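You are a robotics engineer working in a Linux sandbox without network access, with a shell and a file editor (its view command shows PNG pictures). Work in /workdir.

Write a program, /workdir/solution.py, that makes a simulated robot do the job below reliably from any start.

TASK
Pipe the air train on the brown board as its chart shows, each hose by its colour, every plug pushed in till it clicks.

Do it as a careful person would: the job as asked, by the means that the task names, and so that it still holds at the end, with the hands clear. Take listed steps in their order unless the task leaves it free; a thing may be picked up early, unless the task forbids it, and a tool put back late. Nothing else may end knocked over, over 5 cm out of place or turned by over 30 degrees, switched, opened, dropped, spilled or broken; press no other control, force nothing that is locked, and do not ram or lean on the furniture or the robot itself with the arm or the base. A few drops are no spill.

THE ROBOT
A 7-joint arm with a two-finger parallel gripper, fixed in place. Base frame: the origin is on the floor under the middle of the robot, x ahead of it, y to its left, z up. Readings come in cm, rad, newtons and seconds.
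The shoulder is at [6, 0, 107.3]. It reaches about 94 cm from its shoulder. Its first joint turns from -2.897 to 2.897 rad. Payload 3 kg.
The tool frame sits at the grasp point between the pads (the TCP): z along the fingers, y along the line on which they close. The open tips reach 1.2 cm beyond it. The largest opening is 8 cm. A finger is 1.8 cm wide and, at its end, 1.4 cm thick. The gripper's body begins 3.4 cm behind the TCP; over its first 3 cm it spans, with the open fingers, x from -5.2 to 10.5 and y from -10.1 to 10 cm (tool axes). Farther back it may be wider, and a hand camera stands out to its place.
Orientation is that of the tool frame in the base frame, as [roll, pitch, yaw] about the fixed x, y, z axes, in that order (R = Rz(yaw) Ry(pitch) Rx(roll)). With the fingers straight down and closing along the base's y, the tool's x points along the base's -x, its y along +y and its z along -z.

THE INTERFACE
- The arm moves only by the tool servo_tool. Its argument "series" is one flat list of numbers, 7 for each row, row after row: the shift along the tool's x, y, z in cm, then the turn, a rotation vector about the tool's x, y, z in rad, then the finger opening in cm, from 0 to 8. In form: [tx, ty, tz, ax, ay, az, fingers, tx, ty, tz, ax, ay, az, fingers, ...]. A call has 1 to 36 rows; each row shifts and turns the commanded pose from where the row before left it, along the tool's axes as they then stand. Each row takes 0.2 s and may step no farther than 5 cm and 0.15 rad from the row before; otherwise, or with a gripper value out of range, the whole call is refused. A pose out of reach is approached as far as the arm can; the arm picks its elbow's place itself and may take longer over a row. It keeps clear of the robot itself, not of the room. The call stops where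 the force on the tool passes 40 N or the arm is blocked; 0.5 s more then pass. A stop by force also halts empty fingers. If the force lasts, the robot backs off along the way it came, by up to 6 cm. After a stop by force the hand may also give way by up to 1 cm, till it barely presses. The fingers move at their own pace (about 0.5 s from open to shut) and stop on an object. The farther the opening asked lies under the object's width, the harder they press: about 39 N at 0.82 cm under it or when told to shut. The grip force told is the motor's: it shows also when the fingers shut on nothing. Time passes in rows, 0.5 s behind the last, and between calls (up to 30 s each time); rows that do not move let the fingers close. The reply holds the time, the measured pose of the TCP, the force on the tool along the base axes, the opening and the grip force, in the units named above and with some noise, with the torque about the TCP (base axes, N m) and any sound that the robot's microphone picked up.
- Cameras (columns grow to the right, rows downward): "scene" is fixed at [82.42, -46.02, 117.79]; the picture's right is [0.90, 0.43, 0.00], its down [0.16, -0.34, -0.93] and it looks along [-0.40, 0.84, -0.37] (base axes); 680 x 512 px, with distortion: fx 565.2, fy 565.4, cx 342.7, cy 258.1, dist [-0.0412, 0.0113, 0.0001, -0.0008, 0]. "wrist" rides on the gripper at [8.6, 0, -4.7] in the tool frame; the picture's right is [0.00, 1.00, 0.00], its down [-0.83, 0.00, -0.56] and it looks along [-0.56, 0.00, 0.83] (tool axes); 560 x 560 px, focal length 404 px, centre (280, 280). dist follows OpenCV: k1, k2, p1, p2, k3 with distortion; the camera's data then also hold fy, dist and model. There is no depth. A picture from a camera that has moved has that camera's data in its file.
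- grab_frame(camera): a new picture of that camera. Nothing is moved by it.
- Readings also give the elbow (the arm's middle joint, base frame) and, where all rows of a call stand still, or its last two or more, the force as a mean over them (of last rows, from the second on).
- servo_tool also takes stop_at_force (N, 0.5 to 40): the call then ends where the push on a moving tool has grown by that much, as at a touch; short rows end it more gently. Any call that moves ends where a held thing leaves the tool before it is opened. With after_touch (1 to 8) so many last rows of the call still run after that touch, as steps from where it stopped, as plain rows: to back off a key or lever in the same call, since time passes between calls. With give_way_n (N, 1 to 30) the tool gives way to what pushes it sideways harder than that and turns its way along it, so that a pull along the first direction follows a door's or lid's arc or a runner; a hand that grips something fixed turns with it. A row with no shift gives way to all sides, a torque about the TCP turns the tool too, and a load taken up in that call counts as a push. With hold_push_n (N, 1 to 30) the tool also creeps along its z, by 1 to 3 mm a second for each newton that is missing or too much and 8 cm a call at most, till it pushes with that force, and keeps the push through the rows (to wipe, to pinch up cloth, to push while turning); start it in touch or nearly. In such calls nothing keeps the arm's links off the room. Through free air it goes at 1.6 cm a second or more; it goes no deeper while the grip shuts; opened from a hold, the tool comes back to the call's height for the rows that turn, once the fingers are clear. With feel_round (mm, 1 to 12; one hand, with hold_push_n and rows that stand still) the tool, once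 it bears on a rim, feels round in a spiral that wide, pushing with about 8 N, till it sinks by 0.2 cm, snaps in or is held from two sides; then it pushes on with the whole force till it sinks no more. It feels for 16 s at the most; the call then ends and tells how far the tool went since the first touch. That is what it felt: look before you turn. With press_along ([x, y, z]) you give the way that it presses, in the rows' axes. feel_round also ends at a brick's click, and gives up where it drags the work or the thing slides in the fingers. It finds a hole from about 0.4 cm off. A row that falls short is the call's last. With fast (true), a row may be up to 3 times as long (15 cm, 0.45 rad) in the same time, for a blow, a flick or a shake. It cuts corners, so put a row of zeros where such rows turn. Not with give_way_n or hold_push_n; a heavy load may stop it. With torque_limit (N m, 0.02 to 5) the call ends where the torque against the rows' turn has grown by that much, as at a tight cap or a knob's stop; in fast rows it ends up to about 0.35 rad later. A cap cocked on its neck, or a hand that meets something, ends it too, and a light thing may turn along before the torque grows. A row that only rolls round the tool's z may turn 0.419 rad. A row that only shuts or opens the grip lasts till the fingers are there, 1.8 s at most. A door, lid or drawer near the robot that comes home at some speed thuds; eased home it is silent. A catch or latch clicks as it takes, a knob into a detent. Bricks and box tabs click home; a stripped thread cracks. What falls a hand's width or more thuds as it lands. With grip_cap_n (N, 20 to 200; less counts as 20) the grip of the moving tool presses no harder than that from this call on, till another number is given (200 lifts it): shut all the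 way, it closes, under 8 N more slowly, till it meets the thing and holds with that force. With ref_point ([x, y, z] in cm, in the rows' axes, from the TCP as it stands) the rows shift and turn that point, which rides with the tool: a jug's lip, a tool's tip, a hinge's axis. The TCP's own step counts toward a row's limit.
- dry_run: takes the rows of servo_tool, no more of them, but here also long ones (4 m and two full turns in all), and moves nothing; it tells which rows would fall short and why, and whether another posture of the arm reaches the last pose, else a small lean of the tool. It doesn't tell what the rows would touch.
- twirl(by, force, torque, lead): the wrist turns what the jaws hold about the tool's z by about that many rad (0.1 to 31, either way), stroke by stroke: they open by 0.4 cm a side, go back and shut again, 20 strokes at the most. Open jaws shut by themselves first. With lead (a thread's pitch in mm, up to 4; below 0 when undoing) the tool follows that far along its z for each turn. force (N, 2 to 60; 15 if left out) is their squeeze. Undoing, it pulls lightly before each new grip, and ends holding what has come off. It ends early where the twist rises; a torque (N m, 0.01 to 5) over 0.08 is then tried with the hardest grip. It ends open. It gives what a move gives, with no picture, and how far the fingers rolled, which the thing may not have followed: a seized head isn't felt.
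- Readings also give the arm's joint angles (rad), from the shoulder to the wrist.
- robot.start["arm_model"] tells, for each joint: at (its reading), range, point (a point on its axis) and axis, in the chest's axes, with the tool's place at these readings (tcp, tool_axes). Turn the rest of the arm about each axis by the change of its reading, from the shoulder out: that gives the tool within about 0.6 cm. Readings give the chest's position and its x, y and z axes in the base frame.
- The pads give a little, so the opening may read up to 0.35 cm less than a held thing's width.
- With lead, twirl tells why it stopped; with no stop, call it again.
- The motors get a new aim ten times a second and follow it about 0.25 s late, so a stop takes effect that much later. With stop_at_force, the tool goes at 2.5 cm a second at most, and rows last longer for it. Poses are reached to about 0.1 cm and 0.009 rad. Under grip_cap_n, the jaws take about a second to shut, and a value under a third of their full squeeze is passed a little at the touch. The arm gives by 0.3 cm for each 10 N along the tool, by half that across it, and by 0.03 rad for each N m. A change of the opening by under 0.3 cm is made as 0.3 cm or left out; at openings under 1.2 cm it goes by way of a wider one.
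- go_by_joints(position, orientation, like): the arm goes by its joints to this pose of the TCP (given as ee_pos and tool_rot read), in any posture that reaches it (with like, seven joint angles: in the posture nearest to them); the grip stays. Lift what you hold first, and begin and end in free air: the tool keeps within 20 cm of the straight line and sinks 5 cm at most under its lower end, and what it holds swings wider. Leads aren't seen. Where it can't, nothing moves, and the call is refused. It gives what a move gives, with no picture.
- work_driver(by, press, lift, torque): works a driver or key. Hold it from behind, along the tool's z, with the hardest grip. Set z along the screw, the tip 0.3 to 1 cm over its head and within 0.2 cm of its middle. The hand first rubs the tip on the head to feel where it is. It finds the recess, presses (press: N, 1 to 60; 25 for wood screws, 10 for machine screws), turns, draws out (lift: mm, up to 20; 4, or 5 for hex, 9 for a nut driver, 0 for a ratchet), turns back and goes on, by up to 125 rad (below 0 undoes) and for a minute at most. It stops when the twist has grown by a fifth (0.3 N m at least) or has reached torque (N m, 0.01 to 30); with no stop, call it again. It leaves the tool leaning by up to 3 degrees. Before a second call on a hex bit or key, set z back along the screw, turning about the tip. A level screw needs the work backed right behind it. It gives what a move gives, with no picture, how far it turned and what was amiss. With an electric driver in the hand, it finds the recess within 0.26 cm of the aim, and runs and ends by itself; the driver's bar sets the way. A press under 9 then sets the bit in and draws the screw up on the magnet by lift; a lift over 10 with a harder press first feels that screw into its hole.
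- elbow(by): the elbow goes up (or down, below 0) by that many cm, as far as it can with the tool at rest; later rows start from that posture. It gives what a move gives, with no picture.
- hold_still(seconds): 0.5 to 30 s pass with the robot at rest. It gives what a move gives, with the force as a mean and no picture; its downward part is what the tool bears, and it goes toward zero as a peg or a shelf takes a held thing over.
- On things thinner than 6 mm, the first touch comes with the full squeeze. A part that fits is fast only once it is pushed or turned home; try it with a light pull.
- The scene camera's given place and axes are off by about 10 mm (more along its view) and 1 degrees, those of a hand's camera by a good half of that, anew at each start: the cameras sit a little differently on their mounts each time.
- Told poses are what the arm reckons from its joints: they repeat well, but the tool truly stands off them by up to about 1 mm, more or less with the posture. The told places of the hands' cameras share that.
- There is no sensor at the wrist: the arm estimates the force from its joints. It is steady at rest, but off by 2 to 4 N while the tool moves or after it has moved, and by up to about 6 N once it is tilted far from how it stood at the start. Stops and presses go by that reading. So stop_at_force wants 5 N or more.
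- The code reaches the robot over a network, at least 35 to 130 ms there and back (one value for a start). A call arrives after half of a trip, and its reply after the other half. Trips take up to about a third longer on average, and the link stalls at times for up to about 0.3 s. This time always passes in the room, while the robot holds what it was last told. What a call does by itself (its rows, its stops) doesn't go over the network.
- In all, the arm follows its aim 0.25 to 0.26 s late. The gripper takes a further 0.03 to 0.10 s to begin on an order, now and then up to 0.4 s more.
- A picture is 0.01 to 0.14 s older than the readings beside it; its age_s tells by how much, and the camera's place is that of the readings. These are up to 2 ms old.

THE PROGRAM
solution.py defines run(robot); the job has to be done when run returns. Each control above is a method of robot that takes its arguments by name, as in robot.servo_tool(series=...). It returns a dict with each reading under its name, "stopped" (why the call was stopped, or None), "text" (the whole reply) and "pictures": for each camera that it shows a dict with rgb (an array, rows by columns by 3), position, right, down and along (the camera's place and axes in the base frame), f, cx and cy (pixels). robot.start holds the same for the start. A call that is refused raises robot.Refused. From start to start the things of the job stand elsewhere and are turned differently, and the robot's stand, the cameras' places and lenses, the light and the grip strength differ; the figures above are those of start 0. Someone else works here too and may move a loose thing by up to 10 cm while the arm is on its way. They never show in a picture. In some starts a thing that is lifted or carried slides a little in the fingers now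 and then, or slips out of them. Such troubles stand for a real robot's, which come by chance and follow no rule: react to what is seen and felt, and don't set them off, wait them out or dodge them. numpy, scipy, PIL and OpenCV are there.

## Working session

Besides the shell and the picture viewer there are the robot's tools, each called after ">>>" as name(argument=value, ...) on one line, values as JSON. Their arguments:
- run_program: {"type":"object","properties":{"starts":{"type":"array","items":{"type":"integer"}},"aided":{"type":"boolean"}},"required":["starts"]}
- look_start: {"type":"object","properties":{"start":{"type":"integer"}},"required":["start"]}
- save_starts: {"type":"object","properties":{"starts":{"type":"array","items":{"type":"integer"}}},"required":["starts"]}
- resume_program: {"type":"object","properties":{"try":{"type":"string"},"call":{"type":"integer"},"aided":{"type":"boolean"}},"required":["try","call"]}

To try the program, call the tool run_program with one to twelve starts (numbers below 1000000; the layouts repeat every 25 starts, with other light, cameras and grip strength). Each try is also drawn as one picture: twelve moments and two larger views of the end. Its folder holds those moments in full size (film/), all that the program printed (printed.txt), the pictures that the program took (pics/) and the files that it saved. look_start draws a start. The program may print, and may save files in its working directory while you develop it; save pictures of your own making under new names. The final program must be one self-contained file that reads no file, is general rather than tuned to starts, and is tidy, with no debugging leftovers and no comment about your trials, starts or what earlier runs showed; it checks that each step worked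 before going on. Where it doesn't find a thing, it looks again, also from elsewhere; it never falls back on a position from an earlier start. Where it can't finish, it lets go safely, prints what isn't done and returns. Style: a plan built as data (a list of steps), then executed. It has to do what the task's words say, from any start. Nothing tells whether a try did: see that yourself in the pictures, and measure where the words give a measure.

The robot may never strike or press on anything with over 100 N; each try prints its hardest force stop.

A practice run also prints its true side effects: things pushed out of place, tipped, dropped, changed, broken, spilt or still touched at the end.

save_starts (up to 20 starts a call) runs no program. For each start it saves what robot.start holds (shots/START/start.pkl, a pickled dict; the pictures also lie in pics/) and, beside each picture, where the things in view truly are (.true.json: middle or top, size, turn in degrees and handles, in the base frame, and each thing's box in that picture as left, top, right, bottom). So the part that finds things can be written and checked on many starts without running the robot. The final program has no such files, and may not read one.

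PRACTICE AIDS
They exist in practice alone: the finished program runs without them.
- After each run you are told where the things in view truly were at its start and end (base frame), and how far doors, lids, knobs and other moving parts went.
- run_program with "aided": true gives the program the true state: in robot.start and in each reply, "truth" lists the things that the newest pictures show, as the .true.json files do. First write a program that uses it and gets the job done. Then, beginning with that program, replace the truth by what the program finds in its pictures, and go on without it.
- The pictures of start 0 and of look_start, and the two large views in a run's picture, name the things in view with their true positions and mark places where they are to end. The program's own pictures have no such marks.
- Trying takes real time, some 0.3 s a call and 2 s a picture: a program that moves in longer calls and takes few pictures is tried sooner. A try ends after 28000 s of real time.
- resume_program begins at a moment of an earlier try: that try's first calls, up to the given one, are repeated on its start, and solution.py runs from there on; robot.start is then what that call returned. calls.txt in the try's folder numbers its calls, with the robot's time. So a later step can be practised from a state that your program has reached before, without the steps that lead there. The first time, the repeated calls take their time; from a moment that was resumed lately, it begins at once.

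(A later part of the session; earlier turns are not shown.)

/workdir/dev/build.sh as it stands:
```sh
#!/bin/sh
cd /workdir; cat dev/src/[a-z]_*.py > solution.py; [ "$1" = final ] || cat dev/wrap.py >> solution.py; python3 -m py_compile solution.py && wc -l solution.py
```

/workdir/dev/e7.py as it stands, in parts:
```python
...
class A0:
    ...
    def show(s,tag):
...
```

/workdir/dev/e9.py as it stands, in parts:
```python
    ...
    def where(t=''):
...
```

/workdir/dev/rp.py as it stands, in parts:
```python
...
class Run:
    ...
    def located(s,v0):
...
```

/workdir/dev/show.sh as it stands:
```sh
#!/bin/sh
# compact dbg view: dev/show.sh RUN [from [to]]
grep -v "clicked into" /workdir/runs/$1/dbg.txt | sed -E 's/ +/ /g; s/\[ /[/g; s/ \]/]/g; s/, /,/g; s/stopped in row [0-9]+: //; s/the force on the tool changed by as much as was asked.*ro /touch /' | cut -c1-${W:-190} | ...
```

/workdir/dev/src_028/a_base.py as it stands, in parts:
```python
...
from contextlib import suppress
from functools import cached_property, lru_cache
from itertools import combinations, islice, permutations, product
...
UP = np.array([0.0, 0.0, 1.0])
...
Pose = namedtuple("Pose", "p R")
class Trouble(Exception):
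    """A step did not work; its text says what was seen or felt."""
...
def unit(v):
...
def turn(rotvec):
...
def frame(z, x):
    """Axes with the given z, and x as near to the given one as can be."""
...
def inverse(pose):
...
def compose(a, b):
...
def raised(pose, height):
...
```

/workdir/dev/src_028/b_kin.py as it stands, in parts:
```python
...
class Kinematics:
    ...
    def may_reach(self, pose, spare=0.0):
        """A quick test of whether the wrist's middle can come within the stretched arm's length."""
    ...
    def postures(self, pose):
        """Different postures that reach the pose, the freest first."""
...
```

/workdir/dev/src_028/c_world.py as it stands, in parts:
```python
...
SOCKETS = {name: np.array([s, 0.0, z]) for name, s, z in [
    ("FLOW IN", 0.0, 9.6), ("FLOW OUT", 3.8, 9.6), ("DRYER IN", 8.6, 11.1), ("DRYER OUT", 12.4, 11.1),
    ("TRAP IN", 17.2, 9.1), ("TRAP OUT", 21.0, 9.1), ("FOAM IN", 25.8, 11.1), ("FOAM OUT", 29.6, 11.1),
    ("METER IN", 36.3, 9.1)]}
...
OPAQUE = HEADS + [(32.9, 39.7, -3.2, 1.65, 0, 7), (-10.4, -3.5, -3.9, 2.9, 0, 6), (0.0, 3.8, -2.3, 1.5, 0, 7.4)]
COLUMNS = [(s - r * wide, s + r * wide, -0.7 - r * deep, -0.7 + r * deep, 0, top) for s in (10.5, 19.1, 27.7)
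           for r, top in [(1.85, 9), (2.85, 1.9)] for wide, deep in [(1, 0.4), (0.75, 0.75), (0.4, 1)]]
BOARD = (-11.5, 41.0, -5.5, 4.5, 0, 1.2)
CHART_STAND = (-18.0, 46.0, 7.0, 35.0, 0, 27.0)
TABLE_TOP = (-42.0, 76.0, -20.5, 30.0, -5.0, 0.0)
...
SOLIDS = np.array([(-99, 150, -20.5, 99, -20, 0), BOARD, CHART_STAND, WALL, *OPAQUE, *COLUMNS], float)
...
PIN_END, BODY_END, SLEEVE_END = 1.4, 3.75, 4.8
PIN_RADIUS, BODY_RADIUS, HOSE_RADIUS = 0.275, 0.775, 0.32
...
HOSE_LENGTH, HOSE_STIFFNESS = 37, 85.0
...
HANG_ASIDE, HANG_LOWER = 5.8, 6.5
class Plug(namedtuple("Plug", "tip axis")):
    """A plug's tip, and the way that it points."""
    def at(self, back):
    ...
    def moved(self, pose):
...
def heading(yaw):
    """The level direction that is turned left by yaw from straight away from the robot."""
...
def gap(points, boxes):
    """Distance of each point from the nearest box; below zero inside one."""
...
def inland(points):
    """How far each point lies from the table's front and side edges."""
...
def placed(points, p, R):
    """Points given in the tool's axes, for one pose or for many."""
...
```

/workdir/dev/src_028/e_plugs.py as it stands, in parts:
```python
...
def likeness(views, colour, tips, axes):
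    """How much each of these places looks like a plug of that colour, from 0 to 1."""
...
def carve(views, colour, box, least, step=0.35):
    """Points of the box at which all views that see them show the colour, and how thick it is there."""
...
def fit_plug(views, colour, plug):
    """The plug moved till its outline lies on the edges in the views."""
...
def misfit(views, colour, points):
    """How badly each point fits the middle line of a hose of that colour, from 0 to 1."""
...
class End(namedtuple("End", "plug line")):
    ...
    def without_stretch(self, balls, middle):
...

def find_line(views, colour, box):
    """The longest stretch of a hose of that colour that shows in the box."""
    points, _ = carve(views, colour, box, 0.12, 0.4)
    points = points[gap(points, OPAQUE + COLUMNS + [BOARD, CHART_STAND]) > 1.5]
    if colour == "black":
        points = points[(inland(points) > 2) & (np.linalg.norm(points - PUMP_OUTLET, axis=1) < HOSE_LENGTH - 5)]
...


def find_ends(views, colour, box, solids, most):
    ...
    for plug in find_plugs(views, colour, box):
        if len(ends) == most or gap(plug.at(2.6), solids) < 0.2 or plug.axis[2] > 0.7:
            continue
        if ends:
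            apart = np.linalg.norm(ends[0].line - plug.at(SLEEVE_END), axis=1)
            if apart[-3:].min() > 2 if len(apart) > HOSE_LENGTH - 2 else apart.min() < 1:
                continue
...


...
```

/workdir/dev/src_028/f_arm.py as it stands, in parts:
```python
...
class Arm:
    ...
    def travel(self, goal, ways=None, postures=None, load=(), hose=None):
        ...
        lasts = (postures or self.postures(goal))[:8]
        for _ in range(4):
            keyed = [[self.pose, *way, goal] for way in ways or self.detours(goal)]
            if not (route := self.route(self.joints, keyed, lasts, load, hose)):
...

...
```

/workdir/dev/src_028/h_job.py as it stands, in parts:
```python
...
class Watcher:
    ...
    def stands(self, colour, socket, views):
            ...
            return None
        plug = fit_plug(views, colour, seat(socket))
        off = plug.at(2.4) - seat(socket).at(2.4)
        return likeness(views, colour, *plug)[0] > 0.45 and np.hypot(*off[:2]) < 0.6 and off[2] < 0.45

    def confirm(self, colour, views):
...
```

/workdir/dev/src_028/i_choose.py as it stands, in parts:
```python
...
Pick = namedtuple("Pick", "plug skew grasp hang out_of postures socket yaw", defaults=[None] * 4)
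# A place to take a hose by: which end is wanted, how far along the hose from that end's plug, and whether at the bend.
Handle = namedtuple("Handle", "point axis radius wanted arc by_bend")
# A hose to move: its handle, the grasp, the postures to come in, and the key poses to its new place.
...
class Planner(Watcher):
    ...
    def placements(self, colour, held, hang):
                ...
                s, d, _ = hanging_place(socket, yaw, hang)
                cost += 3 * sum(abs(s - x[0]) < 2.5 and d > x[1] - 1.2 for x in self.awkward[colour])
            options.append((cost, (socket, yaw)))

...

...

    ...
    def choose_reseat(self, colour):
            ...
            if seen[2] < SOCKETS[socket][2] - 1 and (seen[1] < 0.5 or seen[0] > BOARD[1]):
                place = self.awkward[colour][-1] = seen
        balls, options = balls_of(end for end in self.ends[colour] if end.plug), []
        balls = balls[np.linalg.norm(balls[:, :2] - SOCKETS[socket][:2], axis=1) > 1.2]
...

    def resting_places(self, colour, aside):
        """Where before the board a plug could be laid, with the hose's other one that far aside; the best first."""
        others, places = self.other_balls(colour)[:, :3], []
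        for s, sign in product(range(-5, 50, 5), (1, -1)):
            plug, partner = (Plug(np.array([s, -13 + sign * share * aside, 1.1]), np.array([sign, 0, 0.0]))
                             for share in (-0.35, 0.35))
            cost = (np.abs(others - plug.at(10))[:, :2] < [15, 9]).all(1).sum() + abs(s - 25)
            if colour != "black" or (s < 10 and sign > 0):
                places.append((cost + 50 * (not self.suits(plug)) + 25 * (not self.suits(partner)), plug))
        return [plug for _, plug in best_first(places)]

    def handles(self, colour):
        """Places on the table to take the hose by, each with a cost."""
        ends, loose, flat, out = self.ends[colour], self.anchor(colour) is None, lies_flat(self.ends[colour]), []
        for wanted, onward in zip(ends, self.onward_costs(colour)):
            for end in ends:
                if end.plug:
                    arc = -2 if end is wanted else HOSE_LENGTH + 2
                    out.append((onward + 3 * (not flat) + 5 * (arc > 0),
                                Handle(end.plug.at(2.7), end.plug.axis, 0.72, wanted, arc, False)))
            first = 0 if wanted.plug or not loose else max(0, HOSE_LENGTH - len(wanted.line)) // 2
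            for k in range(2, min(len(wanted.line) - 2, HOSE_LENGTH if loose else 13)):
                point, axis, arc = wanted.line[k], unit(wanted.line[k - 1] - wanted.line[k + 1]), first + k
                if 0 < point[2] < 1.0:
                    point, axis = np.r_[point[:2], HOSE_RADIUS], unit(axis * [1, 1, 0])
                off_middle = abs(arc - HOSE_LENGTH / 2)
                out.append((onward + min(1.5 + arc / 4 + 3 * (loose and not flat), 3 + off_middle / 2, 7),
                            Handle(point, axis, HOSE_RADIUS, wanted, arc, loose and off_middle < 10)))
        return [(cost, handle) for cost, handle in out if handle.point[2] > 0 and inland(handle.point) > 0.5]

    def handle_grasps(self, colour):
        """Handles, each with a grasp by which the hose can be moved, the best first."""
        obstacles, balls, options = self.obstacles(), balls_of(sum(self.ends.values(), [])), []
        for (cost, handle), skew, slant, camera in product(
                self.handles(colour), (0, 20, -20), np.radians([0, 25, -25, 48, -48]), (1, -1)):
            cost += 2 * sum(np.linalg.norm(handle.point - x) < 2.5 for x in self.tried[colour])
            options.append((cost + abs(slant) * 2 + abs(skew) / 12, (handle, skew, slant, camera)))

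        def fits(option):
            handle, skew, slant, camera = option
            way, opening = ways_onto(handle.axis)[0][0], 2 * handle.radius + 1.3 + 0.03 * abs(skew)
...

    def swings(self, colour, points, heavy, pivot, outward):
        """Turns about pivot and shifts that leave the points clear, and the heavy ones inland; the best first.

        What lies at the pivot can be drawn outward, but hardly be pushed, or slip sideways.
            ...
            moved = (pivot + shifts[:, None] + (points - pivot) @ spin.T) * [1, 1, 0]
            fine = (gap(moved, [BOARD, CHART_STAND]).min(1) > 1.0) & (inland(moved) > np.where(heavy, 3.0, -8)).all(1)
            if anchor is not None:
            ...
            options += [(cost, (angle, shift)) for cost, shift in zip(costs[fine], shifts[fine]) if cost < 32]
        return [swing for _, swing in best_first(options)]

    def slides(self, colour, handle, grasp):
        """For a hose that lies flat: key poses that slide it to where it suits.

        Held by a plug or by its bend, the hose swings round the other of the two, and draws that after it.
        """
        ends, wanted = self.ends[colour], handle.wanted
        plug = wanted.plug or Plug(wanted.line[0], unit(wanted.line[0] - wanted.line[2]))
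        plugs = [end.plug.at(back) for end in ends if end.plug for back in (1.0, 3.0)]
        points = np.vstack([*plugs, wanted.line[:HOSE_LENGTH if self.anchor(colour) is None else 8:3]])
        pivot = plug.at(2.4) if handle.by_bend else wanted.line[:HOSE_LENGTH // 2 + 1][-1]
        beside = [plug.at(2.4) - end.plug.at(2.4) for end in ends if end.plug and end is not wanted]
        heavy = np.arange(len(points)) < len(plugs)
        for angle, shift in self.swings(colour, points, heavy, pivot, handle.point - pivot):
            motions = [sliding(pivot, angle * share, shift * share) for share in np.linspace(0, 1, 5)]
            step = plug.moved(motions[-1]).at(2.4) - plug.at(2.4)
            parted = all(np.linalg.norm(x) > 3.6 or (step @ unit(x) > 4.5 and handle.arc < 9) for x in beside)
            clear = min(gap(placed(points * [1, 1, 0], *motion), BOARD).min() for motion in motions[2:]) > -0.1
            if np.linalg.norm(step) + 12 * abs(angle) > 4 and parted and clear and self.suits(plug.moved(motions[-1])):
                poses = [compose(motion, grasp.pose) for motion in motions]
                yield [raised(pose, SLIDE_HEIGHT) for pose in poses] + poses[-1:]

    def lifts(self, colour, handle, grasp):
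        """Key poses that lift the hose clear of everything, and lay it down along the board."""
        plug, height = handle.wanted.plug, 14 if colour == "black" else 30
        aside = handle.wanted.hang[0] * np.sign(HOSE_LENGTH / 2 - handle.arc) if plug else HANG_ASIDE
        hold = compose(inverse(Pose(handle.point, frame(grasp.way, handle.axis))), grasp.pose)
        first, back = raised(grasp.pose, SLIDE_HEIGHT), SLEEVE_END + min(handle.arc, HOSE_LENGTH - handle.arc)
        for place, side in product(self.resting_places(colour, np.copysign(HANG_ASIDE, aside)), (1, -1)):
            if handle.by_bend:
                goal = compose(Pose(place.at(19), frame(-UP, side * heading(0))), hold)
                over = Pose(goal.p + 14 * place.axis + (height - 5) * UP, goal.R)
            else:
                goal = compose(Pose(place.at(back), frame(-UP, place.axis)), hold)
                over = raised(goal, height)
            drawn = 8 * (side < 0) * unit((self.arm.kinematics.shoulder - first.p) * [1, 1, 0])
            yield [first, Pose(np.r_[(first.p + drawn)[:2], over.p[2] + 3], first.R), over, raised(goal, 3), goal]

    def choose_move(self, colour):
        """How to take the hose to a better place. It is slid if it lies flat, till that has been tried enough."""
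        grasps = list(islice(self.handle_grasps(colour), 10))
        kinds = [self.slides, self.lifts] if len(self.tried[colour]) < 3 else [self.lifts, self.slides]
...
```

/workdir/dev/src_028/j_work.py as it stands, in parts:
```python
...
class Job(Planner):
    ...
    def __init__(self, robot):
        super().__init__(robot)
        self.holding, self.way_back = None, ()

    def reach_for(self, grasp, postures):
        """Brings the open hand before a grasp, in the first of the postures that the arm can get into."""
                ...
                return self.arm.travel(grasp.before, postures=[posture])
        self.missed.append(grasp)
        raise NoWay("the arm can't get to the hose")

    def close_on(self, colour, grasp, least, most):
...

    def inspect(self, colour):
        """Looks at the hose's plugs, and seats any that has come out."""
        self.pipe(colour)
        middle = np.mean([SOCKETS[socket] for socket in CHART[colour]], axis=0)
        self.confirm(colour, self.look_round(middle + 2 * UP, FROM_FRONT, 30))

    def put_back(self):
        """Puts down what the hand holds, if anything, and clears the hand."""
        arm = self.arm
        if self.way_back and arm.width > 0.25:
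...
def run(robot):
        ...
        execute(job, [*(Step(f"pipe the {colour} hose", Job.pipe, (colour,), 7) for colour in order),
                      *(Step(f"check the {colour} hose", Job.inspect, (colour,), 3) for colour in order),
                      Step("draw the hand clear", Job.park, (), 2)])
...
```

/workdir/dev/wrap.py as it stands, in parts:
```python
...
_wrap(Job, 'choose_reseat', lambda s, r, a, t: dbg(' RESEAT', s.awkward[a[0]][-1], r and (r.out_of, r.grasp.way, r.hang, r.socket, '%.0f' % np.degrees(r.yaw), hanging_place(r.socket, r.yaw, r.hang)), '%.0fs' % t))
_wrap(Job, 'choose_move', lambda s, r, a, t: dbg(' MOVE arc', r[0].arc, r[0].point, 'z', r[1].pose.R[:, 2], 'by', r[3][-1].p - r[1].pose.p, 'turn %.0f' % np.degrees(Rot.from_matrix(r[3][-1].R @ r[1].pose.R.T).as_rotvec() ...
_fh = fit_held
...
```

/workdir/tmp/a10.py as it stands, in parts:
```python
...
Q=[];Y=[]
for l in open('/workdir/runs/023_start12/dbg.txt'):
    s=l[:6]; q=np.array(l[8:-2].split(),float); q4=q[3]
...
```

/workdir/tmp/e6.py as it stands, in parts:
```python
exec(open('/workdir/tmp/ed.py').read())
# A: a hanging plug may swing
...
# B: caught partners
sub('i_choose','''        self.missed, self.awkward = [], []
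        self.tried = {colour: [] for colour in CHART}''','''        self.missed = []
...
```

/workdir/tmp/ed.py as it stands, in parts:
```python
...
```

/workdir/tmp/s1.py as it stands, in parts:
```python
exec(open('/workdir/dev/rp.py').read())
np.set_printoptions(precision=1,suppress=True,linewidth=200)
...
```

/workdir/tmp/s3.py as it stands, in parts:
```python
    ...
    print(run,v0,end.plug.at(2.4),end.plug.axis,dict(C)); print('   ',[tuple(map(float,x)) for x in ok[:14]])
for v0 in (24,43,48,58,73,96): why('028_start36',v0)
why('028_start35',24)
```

```bash
cd /workdir && cat > tmp/e29.py <<'E'
exec(open('/workdir/tmp/ed.py').read())
# black phantoms
sub('e_plugs','''        if len(ends) == most or gap(plug.at(2.6), solids) < 0.2 or plug.axis[2] > 0.7:
            continue
''','''        if len(ends) == most or gap(plug.at(2.6), solids) < 0.2 or plug.axis[2] > 0.7:
            continue
        if colour == "black" and not apart_from_units(plug.at(2.6)):
            continue
''')
sub('e_plugs','''def find_line(views, colour, box):
    """The longest stretch of a hose of that colour that shows in the box."""
    points, _ = carve(views, colour, box, 0.12, 0.4)
    points = points[gap(points, OPAQUE + COLUMNS + [BOARD, CHART_STAND]) > 1.5]
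''','''def apart_from_units(points):
    """Whether the points keep from the parts on the board, which have the hoses' colours too."""
    return gap(points, OPAQUE + COLUMNS + [BOARD, CHART_STAND]) > 1.5


def find_line(views, colour, box):
    """The longest stretch of a hose of that colour that shows in the box."""
    points, _ = carve(views, colour, box, 0.12, 0.4)
    points = points[apart_from_units(points)]
''')
sub('h_job','''        plug = fit_plug(views, colour, seat(socket))
        off = plug.at(2.4) - seat(socket).at(2.4)
        return likeness(views, colour, *plug)[0] > 0.45 and np.hypot(*off[:2]) < 0.6 and off[2] < 0.45
''','''        risen = fit_plug(views, colour, seat(socket)).tip[2] - seat(socket).tip[2]
        return misfit(views, colour, seat(socket).at(np.linspace(2.0, 3.8, 4))).mean() < 0.3 and risen < 0.45
''')
sub('f_arm','''        for _ in range(4):
            keyed''','''        for _ in range(7):
            keyed''')
# second round of checks
sub('j_work','''        self.holding, self.way_back = None, ()

    def reach_for''','''        self.holding, self.way_back, self.checked = None, (), set()

    def reach_for''')
sub('j_work','''        self.missed.append(grasp)
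        arm.line([Pose(grasp.pose.p - 1.5''','''        self.missed.append(grasp)
        self.checked.clear()
        arm.line([Pose(grasp.pose.p - 1.5''')
cut('j_work','''    def inspect(self, colour):''','''    def put_back''','''    def inspect(self, colour):
        """Seats any plug of the hose that is out, and looks at both unless nothing was handled since the last look."""
        self.pipe(colour)
        if colour not in self.checked:
            middle = np.mean([SOCKETS[socket] for socket in CHART[colour]], axis=0)
            self.confirm(colour, self.look_round(middle + 2 * UP, FROM_FRONT, 30))
            self.checked.add(colour)

''')
sub('j_work','''(colour,), 3) for colour in order),''','''(colour,), 3) for colour in order * 2),''')
# reseat memory
sub('i_choose','''                place = self.awkward[colour][-1] = seen
''','''                place = seen
                self.awkward[colour].append(seen)
''')
sub('i_choose','''cost += 3 * sum(abs(s - x[0])''','''cost += 2 * sum(abs(s - x[0])''')
# handles
sub('i_choose','''# A place to take a hose by: which end is wanted, how far along the hose from that end's plug, and whether at the bend.
Handle = namedtuple("Handle", "point axis radius wanted arc by_bend")''','''# A place to take a hose by: which end is wanted, how far along the hose from that end's plug, and its curvature there.
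Handle = namedtuple("Handle", "point axis radius wanted arc curve")''')
cut('i_choose','''    def resting_places(''','''    def swings(''','''    def resting_places(self, colour, aside):
        """Where before the board a plug could be laid, with the hose's other one to that side; the best first."""
        others, places = self.other_balls(colour)[:, :3], []
        for s, sign in product(range(-5, 50, 5), (1, -1)):
            plug, partner = (Plug(np.array([s, -12 + sign * np.sign(aside) * half, 1.1]), np.array([sign, 0, 0.0]))
                             for half in (-3, 3))
            cost = (np.abs(others - plug.at(10))[:, :2] < [15, 9]).all(1).sum() + abs(s - 25)
            if colour != "black" or (s < 10 and sign > 0):
                places.append((cost + 50 * (not self.suits(plug)) + 25 * (not self.suits(partner)), plug))
        return [plug for _, plug in best_first(places)]

    def handles(self, colour):
        """Places to take the hose by, each with a cost: best a plug, but the middle if it has to be lifted off things."""
        ends, loose, out = self.ends[colour], self.anchor(colour) is None, []
        tangled = loose and not lies_flat(ends)
        for wanted, onward in zip(ends, self.onward_costs(colour)):
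            for end in ends:
                if end.plug:
                    arc = -2 if end is wanted else HOSE_LENGTH + 2
                    out.append((onward + 3 * tangled + 5 * (arc > 0),
                                Handle(end.plug.at(2.7), end.plug.axis, 0.72, wanted, arc, 0.0)))
            line = wanted.line
            first = 0 if wanted.plug or not loose else max(0, HOSE_LENGTH - len(line)) // 2
            for k in range(2, min(len(line) - 2, HOSE_LENGTH if loose else 13)):
                point, arc, to_middle = line[k], first + k, HOSE_LENGTH / 2 - first - k
                axis, curve = unit(line[k - 1] - line[k + 1]), np.linalg.norm(line[k - 2] + line[k + 2] - 2 * point) / 4
                if 0 < point[2] < 1.0:
                    point, axis = np.r_[point[:2], HOSE_RADIUS], unit(axis * [1, 1, 0])
                cost = min(4.5 + arc / 4, 3 + abs(to_middle) / 2) if tangled else 1.5 + arc / 4 + 10 * curve
                out.append((onward + min(cost, 7), Handle(point, axis * np.sign(to_middle), HOSE_RADIUS, wanted, arc, curve)))
        return [(cost, handle) for cost, handle in out if handle.point[2] > 0 and inland(handle.point) > 0.5]

    def handle_grasps(self, colour):
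        """Handles with grasps by which the hose can be moved, each with a cost: the best two for each stretch."""
        obstacles, balls, options, taken = self.obstacles(), balls_of(sum(self.ends.values(), [])), [], []
        for (cost, handle), skew, slant, camera in product(
                self.handles(colour), (0, 20, -20), np.radians([0, 25, -25, 48, -48]), (1, -1)):
            cost += 2 * sum(np.linalg.norm(handle.point - x) < 2.5 for x in self.tried[colour])
            options.append((cost + abs(slant) * 2 + abs(skew) / 12, (handle, skew, slant, camera)))

        def is_new(handle):
            return sum(other.wanted is handle.wanted and abs(other.arc - handle.arc) < 4 for other in taken) < 2

        def fits(option):
            handle, skew, slant, camera = option
            way, opening = ways_onto(handle.axis)[0][0], 2 * handle.radius + 1.3 + 0.03 * abs(skew)
            depth = 1.2 * np.cos(slant) + 0.9 * abs(np.sin(slant)) - min(0.8, handle.point[2] - 0.06)
            axis = turn(way * np.radians(skew)) @ handle.axis
            grasp = grasp_at(handle.point, axis, way, slant, depth, opening, camera)
            if not is_new(handle) or not self.arm.kinematics.may_reach(grasp.before) or grasp.room(obstacles) < 0.4:
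                return None
            end = min(self.ends[colour], key=lambda end: np.linalg.norm(end.balls[:, :3] - handle.point, axis=1).min())
            return 5 * grasp.clutter(end.without_stretch(balls, handle.point)), (handle, grasp)

        for cost, (handle, grasp) in best_first(options, fits):
            if is_new(handle) and self.arm.entries(grasp.before, grasp.pose):
                taken.append(handle)
                yield cost, (handle, grasp)

''')
sub('i_choose','''        """Turns about pivot and shifts that leave the points clear, and the heavy ones inland; the best first.
''','''        """Turns about pivot and shifts that leave the points clear, and the heavy ones inland; with costs, in order.
''')
sub('i_choose','''        return [swing for _, swing in best_first(options)]''','''        return best_first(options)''')
cut('i_choose','''    def slides(''',None,'''    def slides(self, colour, handle, grasp):
        """For a hose that lies flat: key poses that slide it to where it suits, with costs.

        Held near a plug or near its bend, the hose swings round the other of the two, and draws that after it.
        It isn't held in the bend itself: the jaws would straighten that, and spread the plugs.
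        """
        ends, wanted, loose = self.ends[colour], handle.wanted, self.anchor(colour) is None
        plug = wanted.plug or Plug(wanted.line[0], unit(wanted.line[0] - wanted.line[2]))
        plugs = [end.plug.at(back) for end in ends if end.plug for back in (1.0, 3.0)]
        points = np.vstack([*plugs, wanted.line[:HOSE_LENGTH if loose else 8:3]])
        near_bend = loose and abs(handle.arc - HOSE_LENGTH / 2) < 10
        pivot = plug.at(2.4) if near_bend else wanted.line[:HOSE_LENGTH // 2 + 1][-1]
        beside = [plug.at(2.4) - end.plug.at(2.4) for end in ends if end.plug and end is not wanted]
        heavy = np.arange(len(points)) < len(plugs)
        swings = self.swings(colour, points, heavy, pivot, handle.point - pivot) if handle.curve < 0.15 else []
        for cost, (angle, shift) in swings:
            motions = [sliding(pivot, angle * share, shift * share) for share in np.linspace(0, 1, 5)]
            step = plug.moved(motions[-1]).at(2.4) - plug.at(2.4)
            parted = all(np.linalg.norm(x) > 3.6 or (step @ unit(x) > 4.5 and handle.arc < 9) for x in beside)
            clear = min(gap(placed(points * [1, 1, 0], *motion), BOARD).min() for motion in motions[2:]) > -0.1
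            if np.linalg.norm(step) + 12 * abs(angle) > 4 and parted and clear and self.suits(plug.moved(motions[-1])):
                poses = [compose(motion, grasp.pose) for motion in motions]
                yield max(0.0, cost - 10) / 4, [raised(pose, SLIDE_HEIGHT) for pose in poses] + poses[-1:]

    def lifts(self, colour, handle, grasp):
        """Key poses that lift the hose clear of everything, bring it before the board and lay it along that."""
        to_middle, height = HOSE_LENGTH / 2 - handle.arc, 14 if colour == "black" else 30
        aside = handle.wanted.hang[0] * np.sign(to_middle) if handle.wanted.plug else HANG_ASIDE
        hold = compose(inverse(Pose(handle.point, frame(grasp.way, handle.axis))), grasp.pose)
        first, back = raised(grasp.pose, SLIDE_HEIGHT), SLEEVE_END + HOSE_LENGTH / 2 - abs(to_middle)
        # What hangs over the table's edge is drawn away from it, or it would catch there.
        overhangs = any(end.line[:, 2].min() < -4 for end in self.ends[colour])
        start = Pose(np.array([first.p[0], TABLE_TOP[2] - 6, first.p[2] + 4]), first.R) if overhangs else first
        for place, side in product(self.resting_places(colour, aside), (1, -1)):
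            if abs(to_middle) < 5:
                goal = compose(Pose(np.array([place.at(19)[0], -10.5, 1.1]), frame(-UP, side * heading(0))), hold)
                over = Pose(goal.p + 14 * place.axis + (height - 5) * UP, goal.R)
            else:
                goal = compose(Pose(place.at(back), frame(-UP, place.axis)), hold)
                over = raised(goal, height)
            drawn = 8 * (side < 0) * unit((self.arm.kinematics.shoulder - start.p) * [1, 1, 0])
            s, d, _ = start.p + drawn
            yield 0.0, [first, start, Pose(np.array([s, d, over.p[2] + 3]), first.R),
                        Pose(np.array([s, min(d, over.p[1]), over.p[2] + 2]), over.R), over, raised(goal, 3), goal]

    def choose_move(self, colour):
        """How to take the hose to a better place. It is slid if it lies flat, till that has been tried enough."""
        grasps = list(islice(self.handle_grasps(colour), 20))
        kinds = [self.slides, self.lifts] if len(self.tried[colour]) < 3 else [self.lifts, self.slides]

        def carried(ways, option):
            handle, grasp = option
            reached = ((cost, way) for cost, way in islice(ways(colour, handle, grasp), 16) if all(
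                Grasp(pose, -UP, grasp.opening).room(SOLIDS) > 0.3 and self.arm.postures(pose) for pose in way[::-1]))
            for cost, way in islice(reached, 3):
                if postures := self.arm.entries_for(grasp, [way[:-1]], colour):
                    return cost, Move(handle, grasp, postures, way)
            return None

        for ways in kinds if lies_flat(self.ends[colour]) else [self.lifts]:
            if best := next(best_first(grasps, partial(carried, ways)), None):
                return best[1]
        raise Trouble(f"the hand can't bring the {colour} hose to a better place")
''')
sub('a_base','cached_property, lru_cache','cached_property, lru_cache, partial')
E
python tmp/e29.py && dev/build.sh && cat dev/ld.py && cat > tmp/s5.py <<'E'
exec(open('/workdir/dev/rp.py').read())
import sys,time,re
np.set_printoptions(precision=1,suppress=True,linewidth=200)
cases=[]
for d in sorted(glob.glob('/workdir/runs/028_*')):
    L=open(d+'/dbg.txt').read().split('\n')
    for i,l in enumerate(L):
        if ' MOVE' in l:
            m=re.search(r'located \w+ \[(\d+)',[x for x in L[:i] if 'located' in x][-1]); cases.append((os.path.basename(d),int(m.group(1)),l))
for run,v0,l in cases[int(sys.argv[1])::2]:
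    j,c,vs=Run(run).located(v0); t=time.time()
    if run=='028_start36': j.ends['black']=[]
    try: r=j.choose_move(c)
    except Trouble as e: print(run,v0,e); continue
    print(run[4:],v0,c,'want',r[0].wanted.plug.at(2.4)[:2],'arc',r[0].arc,'curve %.2f'%r[0].curve,r[0].point[:2],'z',r[1].pose.R[:,2],'by',r[3][-1].p-r[1].pose.p,'turn %.0f'%np.degrees(Rot.from_matrix(r[3][-1].R@r[1].pose.R.T).as_rotvec()[2]),'top %.0f'%max(x.p[2] for x in r[3]),'%.0fs'%(time.time()-t),'| was',re.sub(r' +',' ',re.sub(r'\[[^]]*\] z \[[^]]*\]','',l[l.index('arc'):])))
E
python tmp/s5.py 0 > tmp/o0.txt & python tmp/s5.py 1 > tmp/o1.txt; wait; sort tmp/o0.txt tmp/o1.txt | sed -E 's/ +/ /g'
```

```text
1961 solution.py
import pickle,time,sys,glob
sys.path.insert(0,'/workdir/dev')
from mont import mont
for f in sorted(glob.glob('/workdir/dev/src/[a-z]_*.py')): exec(compile(open(f).read(),f,'exec'))
np.set_printoptions(precision=2,suppress=True,linewidth=170)
ID=Pose(np.zeros(3),np.eye(3))
def old_views(d,mount=np.zeros(6),origin=ID):
    out=[]; last=None
    st=pickle.load(open('/workdir/shots/%d/start.pkl'%(int(d.split('start')[1])%25),'rb'))
    nominal=compose(inverse(Pose(np.array(st['ee_pos']),Rot.from_euler('xyz',st['tool_rot']).as_matrix())),told_pose(st['pictures']['wrist']))
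    for t,r in pickle.load(open(d+'/log.pkl','rb')):
        if 'ee_pos' in r: last=r
        if t.startswith('shot') and 'wrist' in r['pictures']:
            told=compose(inverse(origin),told_pose(r['pictures']['wrist']))
            v=View(r['pictures']['wrist'],compose(told,Pose(mount[:3],turn(mount[3:]))),compose(told,inverse(nominal)),last['opening']); v.tag=t; v.truth=r.get('truth'); out.append(v)
            v.read=compose(inverse(origin),Pose(np.array(last['ee_pos']),Rot.from_euler('xyz',last['tool_rot']).as_matrix())); v.age=r['pictures']['wrist'].get('age_s')
    return out
start25 64 blue want [52.8 -2.1] arc -2 curve 0.00 [52.9 -1.8] z [ 0. 0. -1.] by [ 1.5 -11.2 0. ] turn 6 top 5 5s | was arc -2 by [ 1.49 -11.19 0. ] turn 6 top 5 2s
start27 59 blue want [49.2 -3.3] arc -2 curve 0.00 [49.3 -3. ] z [ 0. 0.7 -0.7] by [ -6.5 -12. 0.4] turn -68 top 35 6s | was arc -2 by [ -6.51 -11.99 0.38] turn -68 top 35 5s
start28 59 blue want [50.3 -2.1] arc -2 curve 0.00 [50.2 -1.8] z [-0.1 0.4 -0.9] by [ 7.5 -9.7 0. ] turn 6 top 6 5s | was arc -2 by [ 7.53 -9.7 0. ] turn 6 top 6 2s
start29 22 red want [ 6. -14.6] arc 5 curve 0.00 [ -0.8 -11.3] z [-0.3 0.3 -0.9] by [50.6 -3.7 0.8] turn -157 top 35 6s | was arc 19 by [ 4.27 -5.69 0.78] turn 15 top 30 4s
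start29 26 red want [ 7.9 -8.7] arc 14 curve 0.13 [ -4.3 -19.8] z [ 0. 0. -1.] by [-4.7 9.3 0.8] turn 43 top 30 3s | was arc 14 by [-4.67 4.77 0.78] turn 43 top 30 3s
start29 58 green want [ 65.2 -13.3] arc 8 curve 0.04 [58.3 -5.7] z [-0.3 0.3 -0.9] by [ 2.5 1.5 -0. ] turn 12 top 6 4s | was arc 8 by [ 2.54 1.51 -0. ] turn 12 top 6 3s
start29 62 green want [69.6 -9.5] arc 11 curve 0.05 [58.6 -2.4] z [-0.3 0.2 -0.9] by [-49.4 -12.6 0.8] turn 35 top 35 7s | was arc 11 by [-52.58 -12.62 0.78] turn 125 top 30 5s
start33 45 green want [ 58.2 -12.4] arc 2 curve 0.02 [56.5 -8.2] z [ 0. 0. -1.] by [3.9 0.4 0. ] turn 12 top 5 2s | was arc 2 by [3.9 0.41 0. ] turn 12 top 5 1s
start33 63 blue want [ 37.7 -16.7] arc 2 curve 0.04 [ 40.6 -13.1] z [ 0. 0. -1.] by [16.8 5.2 0. ] turn 84 top 5 3s | was arc 2 by [16.77 5.18 0. ] turn 84 top 5 1s
start35 36 yellow want [25.2 -9.9] arc 24 curve 0.14 [ 41.2 -11.4] z [-0.7 -0.1 -0.7] by [ -7.1 -15.4 -0. ] turn -54 top 6 4s | was arc 18 by [ -4.67 -19.29 -0. ] turn -54 top 5 2s
start35 90 blue want [47.9 -5.2] arc -2 curve 0.00 [48. -4.9] z [ 0. 0.4 -0.9] by [ 7.9 -7.9 0. ] turn 18 top 6 7s | was arc -2 by [ 7.85 -7.89 0. ] turn 18 top 6 5s
start36 121 blue want [47.5 -8.4] arc -2 curve 0.00 [47.6 -8.1] z [ 0. 0. -1.] by [ 8.6 -4.8 0. ] turn 18 top 5 5s | was arc -2 by [ 8.62 -4.78 0. ] turn 18 top 5 3s
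start36 85 green want [58.4 1.8] arc -2 curve 0.00 [58.5 2.1] z [ 0. 0. -1.] by [ -2.2 -12. 0. ] turn -6 top 5 3s | was arc -2 by [ -2.17 -11.95 0. ] turn -6 top 5 1s
start37 45 blue want [50.4 -1.9] arc -2 curve 0.00 [50.2 -1.8] z [-0.3 0.2 -0.9] by [-27.9 -13.3 -0.4] turn 38 top 35 5s | was arc -2 by [-27.91 -13.32 -0.38] turn 38 top 35 4s
start39 45 green want [59.4 5.5] arc -2 curve 0.00 [59.2 5.7] z [-0. 0. -1.] by [ 6.6 -16.4 0. ] turn -12 top 5 4s | was arc -2 by [ 6.64 -16.39 0. ] turn -12 top 5 1s
start39 68 blue want [45.7 -8.5] arc 3 curve 0.02 [51.3 -8. ] z [ 0. 0. -1.] by [ 0.3 3.1 -0. ] turn -18 top 5 4s | was arc 18 by [ -4.65 -11.56 0.78] turn 153 top 30 5s
start56 31 yellow want [28.4 -9. ] arc 9 curve 0.02 [39.7 -8.7] z [-0.4 0.1 -0.9] by [ 8.8 -7.5 -0. ] turn -24 top 6 3s | was arc 18 by [10.52 -7.27 -0. ] turn -12 top 5 1s
start56 71 blue want [45.6 -7.7] arc -2 curve 0.00 [45.4 -7.4] z [ 0. -0. -1.] by [ 7.4 -5.7 0. ] turn 12 top 5 3s | was arc -2 by [ 7.39 -5.68 0. ] turn 12 top 5 2s
start56 75 blue want [ 55.1 -11.7] arc 2 curve 0.02 [52.3 -8.5] z [ 0. 0. -1.] by [ 5.1 0.2 -0. ] turn 18 top 5 7s | was arc 2 by [-3. -0.36 0.78] turn -132 top 35 8s
start56 79 blue want [ 43. -10.] arc 8 curve 0.00 [ 52.8 -12.2] z [ 0. 0. -1.] by [-1.6 -2.5 0. ] turn 12 top 5 2s | was arc 2 by [-1.57 -3.63 0. ] turn 12 top 5 1s
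start57 17 red want [ 6. -10.1] arc 26 curve 0.04 [ -9.1 -10.8] z [ 0.4 0.1 -0.9] by [ 6.5 -14.1 -0. ] turn 54 top 6 5s | was arc 19 by [ 5.55 -19.5 -0. ] turn 54 top 5 2s
start57 49 blue want [49.7 -3.6] arc -2 curve 0.00 [49.8 -3.3] z [-0. 0.5 -0.9] by [ -0.4 -12.1 0. ] turn 6 top 6 5s | was arc -2 by [ -0.37 -12.15 0. ] turn 6 top 6 3s
```

```bash
cd /workdir && cat > tmp/s6.py <<'E'
exec(open('/workdir/dev/rp.py').read())
import sys
np.set_printoptions(precision=1,suppress=True,linewidth=200)
for run,v0 in (('028_start57',17),('028_start35',36),('028_start56',31)):
    j,c,vs=Run(run).located(v0); print(run,j.arm.kinematics.shoulder,j.onward_costs(c),[e.hang for e in j.ends[c]])
    for cost,(h,g) in islice(j.handle_grasps(c),20):
        r=next(j.slides(c,h,g),None)
        print('  %.1f'%cost,h.wanted.plug.at(2.4)[:2],h.arc,h.point[:2],r and ('%.1f'%r[0],r[1][-1].p-g.pose.p,'%.0f'%np.degrees(Rot.from_matrix(r[1][-1].R@g.pose.R.T).as_rotvec()[2])))
E
python tmp/s6.py | uniq -f1
```

```text
028_start57 [ 10.1 -56.4  33.3] [ 0.  11.1] [array([-8. ,  0. , -9.3]), array([ 1.3,  0. , -4.7])]
  3.3 [  6.  -10.1] -2 [  5.7 -10. ] None
  5.9 [  6.  -10.1] 39 [  2.8 -13.8] None
  7.0 [  6.  -10.1] 19 [-14.2  -7.5] None
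  7.0 [  6.  -10.1] 20 [-14.2  -8.5] None
  9.5 [  6.  -10.1] 34 [ -1.2 -11.7] None
  10.1 [  6.  -10.1] 26 [ -9.1 -10.8] ('1.7', array([  6.5, -14.1,  -0. ]), '54')
  12.0 [  3. -14.] -2 [  2.8 -13.8] None
  16.8 [  3. -14.] 2 [ -1.  -11.9] None
  18.1 [  3. -14.] 17 [-14.3  -7.8] None
  18.6 [  3. -14.] 9 [ -7.9 -10.9] ('0.0', array([ 1.6, -7.6,  0. ]), '36')
  19.0 [  3. -14.] 11 [ -9.9 -10.7] ('0.0', array([ 1.8, -8.8,  0. ]), '36')
  19.5 [  3. -14.] 39 [  5.7 -10. ] None
  20.9 [  3. -14.] 13 [-11.8 -10.4] None
028_start35 [ 14.9 -51.4  33.2] [ 0.  13.6] [array([  7.9,   0. , -10.7]), array([ 0.3,  0. , -4. ])]
  3.3 [25.2 -9.9] -2 [25.5 -9.8] None
  5.9 [25.2 -9.9] 39 [ 27.2 -13.8] None
  7.0 [25.2 -9.9] 18 [44.3 -7.6] None
  7.0 [25.2 -9.9] 19 [44.6 -8.5] None
  8.7 [25.2 -9.9] 23 [ 42.2 -11.3] None
  8.7 [25.2 -9.9] 24 [ 41.2 -11.4] ('1.5', array([ -7.1, -15.4,  -0. ]), '-54')
  9.5 [25.2 -9.9] 27 [ 38.2 -11.1] ('1.5', array([ -5.6, -13.1,  -0. ]), '-54')
  9.5 [25.2 -9.9] 34 [ 31.3 -11.5] None
  10.3 [25.2 -9.9] 28 [ 37.2 -11.1] ('1.5', array([ -5.2, -12.3,  -0. ]), '-54')
  14.5 [ 26.9 -14. ] -2 [ 27.2 -13.8] None
  18.9 [ 26.9 -14. ] 2 [ 30.6 -11.9] None
  19.3 [ 26.9 -14. ] 10 [ 38.4 -11.2] ('0.0', array([-1.4, -6.8,  0. ]), '-30')
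  19.8 [ 26.9 -14. ] 11 [ 39.4 -11.3] ('0.0', array([-1.6, -7.3,  0. ]), '-30')
  20.6 [ 26.9 -14. ] 17 [44.5 -9.3] None
  22.0 [ 26.9 -14. ] 39 [25.5 -9.8] None
028_start56 [  5.  -56.4  33.2] [7.4 0. ] [array([ 0.8,  0. , -4. ]), array([  7.8,   0. , -10.9])]
  4.9 [28.4 -9. ] 9 [39.7 -8.7] ('0.9', array([ 8.8, -7.5, -0. ]), '-24')
  5.9 [28.4 -9. ] 39 [ 29.4 -13.7] None
  7.0 [28.4 -9. ] 17 [ 47.2 -11.1] None
  7.0 [28.4 -9. ] 18 [ 47.6 -12. ] None
  7.0 [28.4 -9. ] 21 [ 46.2 -14.4] None
  7.0 [28.4 -9. ] 22 [ 45.2 -14.8] None
  7.0 [28.4 -9. ] 25 [ 42.3 -14.3] None
  7.0 [28.4 -9. ] 26 [ 41.4 -13.9] None
  7.9 [28.4 -9. ] 29 [ 38.6 -12.8] None
  8.2 [ 29.2 -13.8] -2 [ 29.4 -13.7] ('3.9', array([-21.9,  -2.6,   0. ]), '0')
  8.7 [28.4 -9. ] 30 [ 37.6 -12.5] None
  9.5 [28.4 -9. ] 35 [ 32.7 -12.4] None
  11.5 [ 29.2 -13.8] 9 [ 40.2 -13.3] ('0.0', array([-1.6, -4.1,  0. ]), '-18')
  12.6 [ 29.2 -13.8] 2 [ 33.4 -12.4] None
```

```bash
cd /workdir && cat > tmp/e30.py <<'E'
exec(open('/workdir/tmp/ed.py').read())
cut('i_choose','''    def choose_move(''',None,'''    def choose_move(self, colour):
        """How to take the hose to a better place. Sliding is preferred to lifting, till it has been tried enough."""
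        kinds = {self.lifts: 5 if len(self.tried[colour]) < 3 else -5}
        if lies_flat(self.ends[colour]):
            kinds[self.slides] = 0
        options = [(cost + kinds[ways], (ways, *hold)) for cost, hold in islice(self.handle_grasps(colour), 20)
                   for ways in kinds]

        def carried(option):
            ways, handle, grasp = option
            reached = ((cost, way) for cost, way in islice(ways(colour, handle, grasp), 16) if all(
                Grasp(pose, -UP, grasp.opening).room(SOLIDS) > 0.3 and self.arm.postures(pose) for pose in way[::-1]))
            for cost, way in islice(reached, 3):
                if postures := self.arm.entries_for(grasp, [way[:-1]], colour):
                    return cost, Move(handle, grasp, postures, way)
            return None

        for _, move in best_first(options, carried):
            return move
        raise Trouble(f"the hand can't bring the {colour} hose to a better place")
''')
sub('a_base','cached_property, lru_cache, partial','cached_property, lru_cache')
sub('i_choose','np.where(heavy, 3.0, -8)','np.where(heavy, 3.0, -4)')
E
python tmp/e30.py; python tmp/s5.py 0 > tmp/o0.txt & python tmp/s5.py 1 > tmp/o1.txt; wait; sort tmp/o0.txt tmp/o1.txt | sed -E 's/ +/ /g'; cat dev/resume.py; ls tmp/*.py | head -50
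```

```text
start25 64 blue want [52.8 -2.1] arc -2 curve 0.00 [52.9 -1.8] z [ 0. 0. -1.] by [ 1.5 -11.2 0. ] turn 6 top 5 5s | was arc -2 by [ 1.49 -11.19 0. ] turn 6 top 5 2s
start27 59 blue want [49.2 -3.3] arc -2 curve 0.00 [49.3 -3. ] z [ 0. 0.7 -0.7] by [ -6.5 -12. 0.4] turn -68 top 35 5s | was arc -2 by [ -6.51 -11.99 0.38] turn -68 top 35 5s
start28 59 blue want [50.3 -2.1] arc -2 curve 0.00 [50.2 -1.8] z [-0.1 0.4 -0.9] by [ 7.5 -9.7 0. ] turn 6 top 6 5s | was arc -2 by [ 7.53 -9.7 0. ] turn 6 top 6 2s
start29 22 red want [ 6. -14.6] arc 5 curve 0.00 [ -0.8 -11.3] z [-0.3 0.3 -0.9] by [50.6 -3.7 0.8] turn -157 top 35 5s | was arc 19 by [ 4.27 -5.69 0.78] turn 15 top 30 4s
start29 26 red want [ 7.9 -8.7] arc 14 curve 0.13 [ -4.3 -19.8] z [ 0. 0. -1.] by [-4.7 9.3 0.8] turn 43 top 30 3s | was arc 14 by [-4.67 4.77 0.78] turn 43 top 30 3s
start29 58 green want [ 65.2 -13.3] arc 8 curve 0.04 [58.3 -5.7] z [-0.3 0.3 -0.9] by [ 2.5 1.5 -0. ] turn 12 top 6 4s | was arc 8 by [ 2.54 1.51 -0. ] turn 12 top 6 3s
start29 62 green want [69.6 -9.5] arc 11 curve 0.05 [58.6 -2.4] z [-0.3 0.2 -0.9] by [-49.4 -12.6 0.8] turn 35 top 35 7s | was arc 11 by [-52.58 -12.62 0.78] turn 125 top 30 5s
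start33 45 green want [ 58.2 -12.4] arc 2 curve 0.02 [56.5 -8.2] z [ 0. 0. -1.] by [3.9 0.4 0. ] turn 12 top 5 2s | was arc 2 by [3.9 0.41 0. ] turn 12 top 5 1s
start33 63 blue want [ 37.7 -16.7] arc 2 curve 0.04 [ 40.6 -13.1] z [ 0. 0. -1.] by [16.8 5.2 0. ] turn 84 top 5 3s | was arc 2 by [16.77 5.18 0. ] turn 84 top 5 1s
start35 36 yellow want [25.2 -9.9] arc 39 curve 0.00 [ 27.2 -13.8] z [ 0.4 0.2 -0.9] by [ 0.6 -1.2 0.4] turn -29 top 35 9s | was arc 18 by [ -4.67 -19.29 -0. ] turn -54 top 5 2s
start35 90 blue want [47.9 -5.2] arc -2 curve 0.00 [48. -4.9] z [ 0. 0.4 -0.9] by [ 7.9 -7.9 0. ] turn 18 top 6 8s | was arc -2 by [ 7.85 -7.89 0. ] turn 18 top 6 5s
start36 121 blue want [47.5 -8.4] arc -2 curve 0.00 [47.6 -8.1] z [ 0. 0. -1.] by [ 8.6 -4.8 0. ] turn 18 top 5 5s | was arc -2 by [ 8.62 -4.78 0. ] turn 18 top 5 3s
start36 85 green want [58.4 1.8] arc -2 curve 0.00 [58.5 2.1] z [ 0. 0. -1.] by [ -2.2 -12. 0. ] turn -6 top 5 3s | was arc -2 by [ -2.17 -11.95 0. ] turn -6 top 5 1s
start37 45 blue want [50.4 -1.9] arc -2 curve 0.00 [50.2 -1.8] z [-0.3 0.2 -0.9] by [-27.9 -13.3 -0.4] turn 38 top 35 4s | was arc -2 by [-27.91 -13.32 -0.38] turn 38 top 35 4s
start39 45 green want [59.4 5.5] arc -2 curve 0.00 [59.2 5.7] z [-0. 0. -1.] by [ 6.6 -16.4 0. ] turn -12 top 5 4s | was arc -2 by [ 6.64 -16.39 0. ] turn -12 top 5 1s
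start39 68 blue want [45.7 -8.5] arc 3 curve 0.02 [51.3 -8. ] z [ 0. 0. -1.] by [ 0.3 3.1 -0. ] turn -18 top 5 3s | was arc 18 by [ -4.65 -11.56 0.78] turn 153 top 30 5s
start56 31 yellow want [28.4 -9. ] arc 9 curve 0.02 [39.7 -8.7] z [-0.4 0.1 -0.9] by [ 8.8 -7.5 -0. ] turn -24 top 6 3s | was arc 18 by [10.52 -7.27 -0. ] turn -12 top 5 1s
start56 71 blue want [45.6 -7.7] arc -2 curve 0.00 [45.4 -7.4] z [ 0. -0. -1.] by [ 7.4 -5.7 0. ] turn 12 top 5 3s | was arc -2 by [ 7.39 -5.68 0. ] turn 12 top 5 2s
start56 75 blue want [ 53. -13.3] arc 2 curve 0.09 [ 49.8 -10.6] z [ 0. 0. -1.] by [-3. 1.6 0.8] turn -132 top 35 6s | was arc 2 by [-3. -0.36 0.78] turn -132 top 35 8s
start56 79 blue want [ 43. -10.] arc 8 curve 0.00 [ 52.8 -12.2] z [ 0. 0. -1.] by [-1.6 -2.5 0. ] turn 12 top 5 2s | was arc 2 by [-1.57 -3.63 0. ] turn 12 top 5 1s
start57 17 red want [ 6. -10.1] arc -2 curve 0.00 [ 5.7 -10. ] z [-0.5 0.6 -0.7] by [42.1 -5. 0.4] turn -152 top 35 5s | was arc 19 by [ 5.55 -19.5 -0. ] turn 54 top 5 2s
start57 49 blue want [49.7 -3.6] arc -2 curve 0.00 [49.8 -3.3] z [-0. 0.5 -0.9] by [ -0.4 -12.1 0. ] turn 6 top 6 5s | was arc -2 by [ -0.37 -12.15 0. ] turn 6 top 6 3s
# usage: python dev/resume.py RUN V0 [experiment.py]  -> solution.py that resumes at the 'locate' whose first view is V0
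import sys,pickle,base64,glob
run,v0=sys.argv[1],int(sys.argv[2])
log=pickle.load(open('/workdir/runs/%s/log.pkl'%run,'rb'))
ev=[e for e in log['events'] if e[0]=='locate' and e[2]['v']==v0][0]
st=ev[2]
src=''.join(open(f).read() for f in sorted(glob.glob('/workdir/dev/src/[a-z]_*.py')))
stub='''
import pickle as _p, base64 as _b
_ST=_p.loads(_b.b64decode(%r))
def resumed(robot):
    st=_ST; j=Job(robot); j.arm.work_in(Pose(*st['origin'])); j.seated=set(st['seated']); j.hanging.update(st['hanging']); j.awkward.update(st.get('awkward2',{})); j.tried.update(st.get('tried',{})); j.arm.arches={'black':PUMP_OUTLET+[[-1,0,3],[-3,0,4]],**st['arches']}; j.under=st['under']
    j.ends={c:[End(p and Plug(*p),l) for p,l in es] for c,es in st['ends'].items()}
    j.arm.mount=Pose(*st['mount']); j.arm.opening=st['opening']; j.arm.camera_offsets=[Pose(*x) for x in st['offsets']]; _S['arm']=j.arm
    return j
def run(robot):
    job=resumed(robot); order=job.order()
    execute(job,[*(Step(f"pipe the {c} hose",Job.pipe,(c,),5) for c in order),*(Step(f"check the {c} hose",Job.inspect,(c,),3) for c in order),Step("park",Job.park,(),2)])
    print('left',[s for c in CHART for s in job.free_sockets(c)])
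'''%base64.b64encode(pickle.dumps(st))
exp=open(sys.argv[3]).read() if len(sys.argv)>3 else ''
open('/workdir/solution.py','w').write(src+stub+exp+open('/workdir/dev/wrap.py').read())
print('resume try',run,'call',st['n'],'colour',ev[1])
tmp/a1.py
tmp/a10.py
tmp/a2.py
tmp/a3.py
tmp/a4.py
tmp/a5.py
tmp/a6.py
tmp/a7.py
tmp/a8.py
tmp/a9.py
tmp/b1.py
tmp/b2.py
tmp/b3.py
tmp/ds.py
tmp/e1.py
tmp/e2.py
tmp/e29.py
tmp/e3.py
tmp/e30.py
tmp/e31.py
tmp/e4.py
tmp/e5.py
tmp/e6.py
tmp/ed.py
tmp/h1.py
tmp/h2.py
tmp/h3.py
tmp/i1.py
tmp/i2.py
tmp/i3.py
tmp/i4.py
tmp/i5.py
tmp/i6.py
tmp/ih.py
tmp/j1.py
tmp/ov.py
tmp/q1.py
tmp/q2.py
tmp/q3.py
tmp/r1.py
tmp/r2.py
tmp/s1.py
tmp/s2.py
tmp/s3.py
tmp/s4.py
tmp/s5.py
tmp/s6.py
tmp/t1.py
tmp/t10.py
tmp/t2.py
```

```bash
cd /workdir && cat > tmp/x_lift.py <<'E'

def run(robot):
    job = Job(robot)
    for f in (Job.find_board, Job.measure_board, Job.find_hoses): f(job)
    def lift(job, c):
        job.locate(c); job.tried[c] = [np.ones(3) * 999] * 3
        try: job.move_hose(c)
        finally: job.tried[c] = job.tried[c][3:]
    order = [c for c in job.order() if c != 'black']
    execute(job, [s for c in order for s in (Step(f"lift {c}", lift, (c,), 1), Step(f"pipe {c}", Job.pipe, (c,), 5))])
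    print('left', [s for c in order for s in job.free_sockets(c)])
E
cat > dev/exp.sh <<'E'
#!/bin/sh
cd /workdir; cat dev/src/[a-z]_*.py $1 dev/wrap.py > solution.py; python3 -m py_compile solution.py && wc -l solution.py
E
chmod +x dev/exp.sh; dev/exp.sh tmp/x_lift.py; cat > dev/moves.sh <<'E'
#!/bin/sh
cd /workdir; for d in runs/$1_*; do r=$(basename $d); echo $r; W=400 dev/show.sh $r | grep "MOVE\|located\|RESEAT\|>>\| ! \|stands" | grep -v "heard: pop'\] \[" | awk '/located/{ if(m){print "   ->", $0; m=0}; l=$0; next} /MOVE/{ print "  ",$0; m=1; next} /RESEAT/{print "   reseat",$3,$5; next} {print "  ",$0}' ; done | sed -E 's/\[[0-9]+ #[0-9]+ (v[0-9]+)\] /\1 /; s/v[0-9]+ located //; s/err \[[^]]*\]//; s/,38,\[[^]]*\]\)/)/g; s/\(\(/(/g; s/\)\)/)/g; s/ z \[[^]]*\]//; s/the force on the tool passed its limit at/F/; s/\(the readings are.*//' | cut -c1-${W:-150}
E
chmod +x dev/moves.sh
```

```text
1974 solution.py
```

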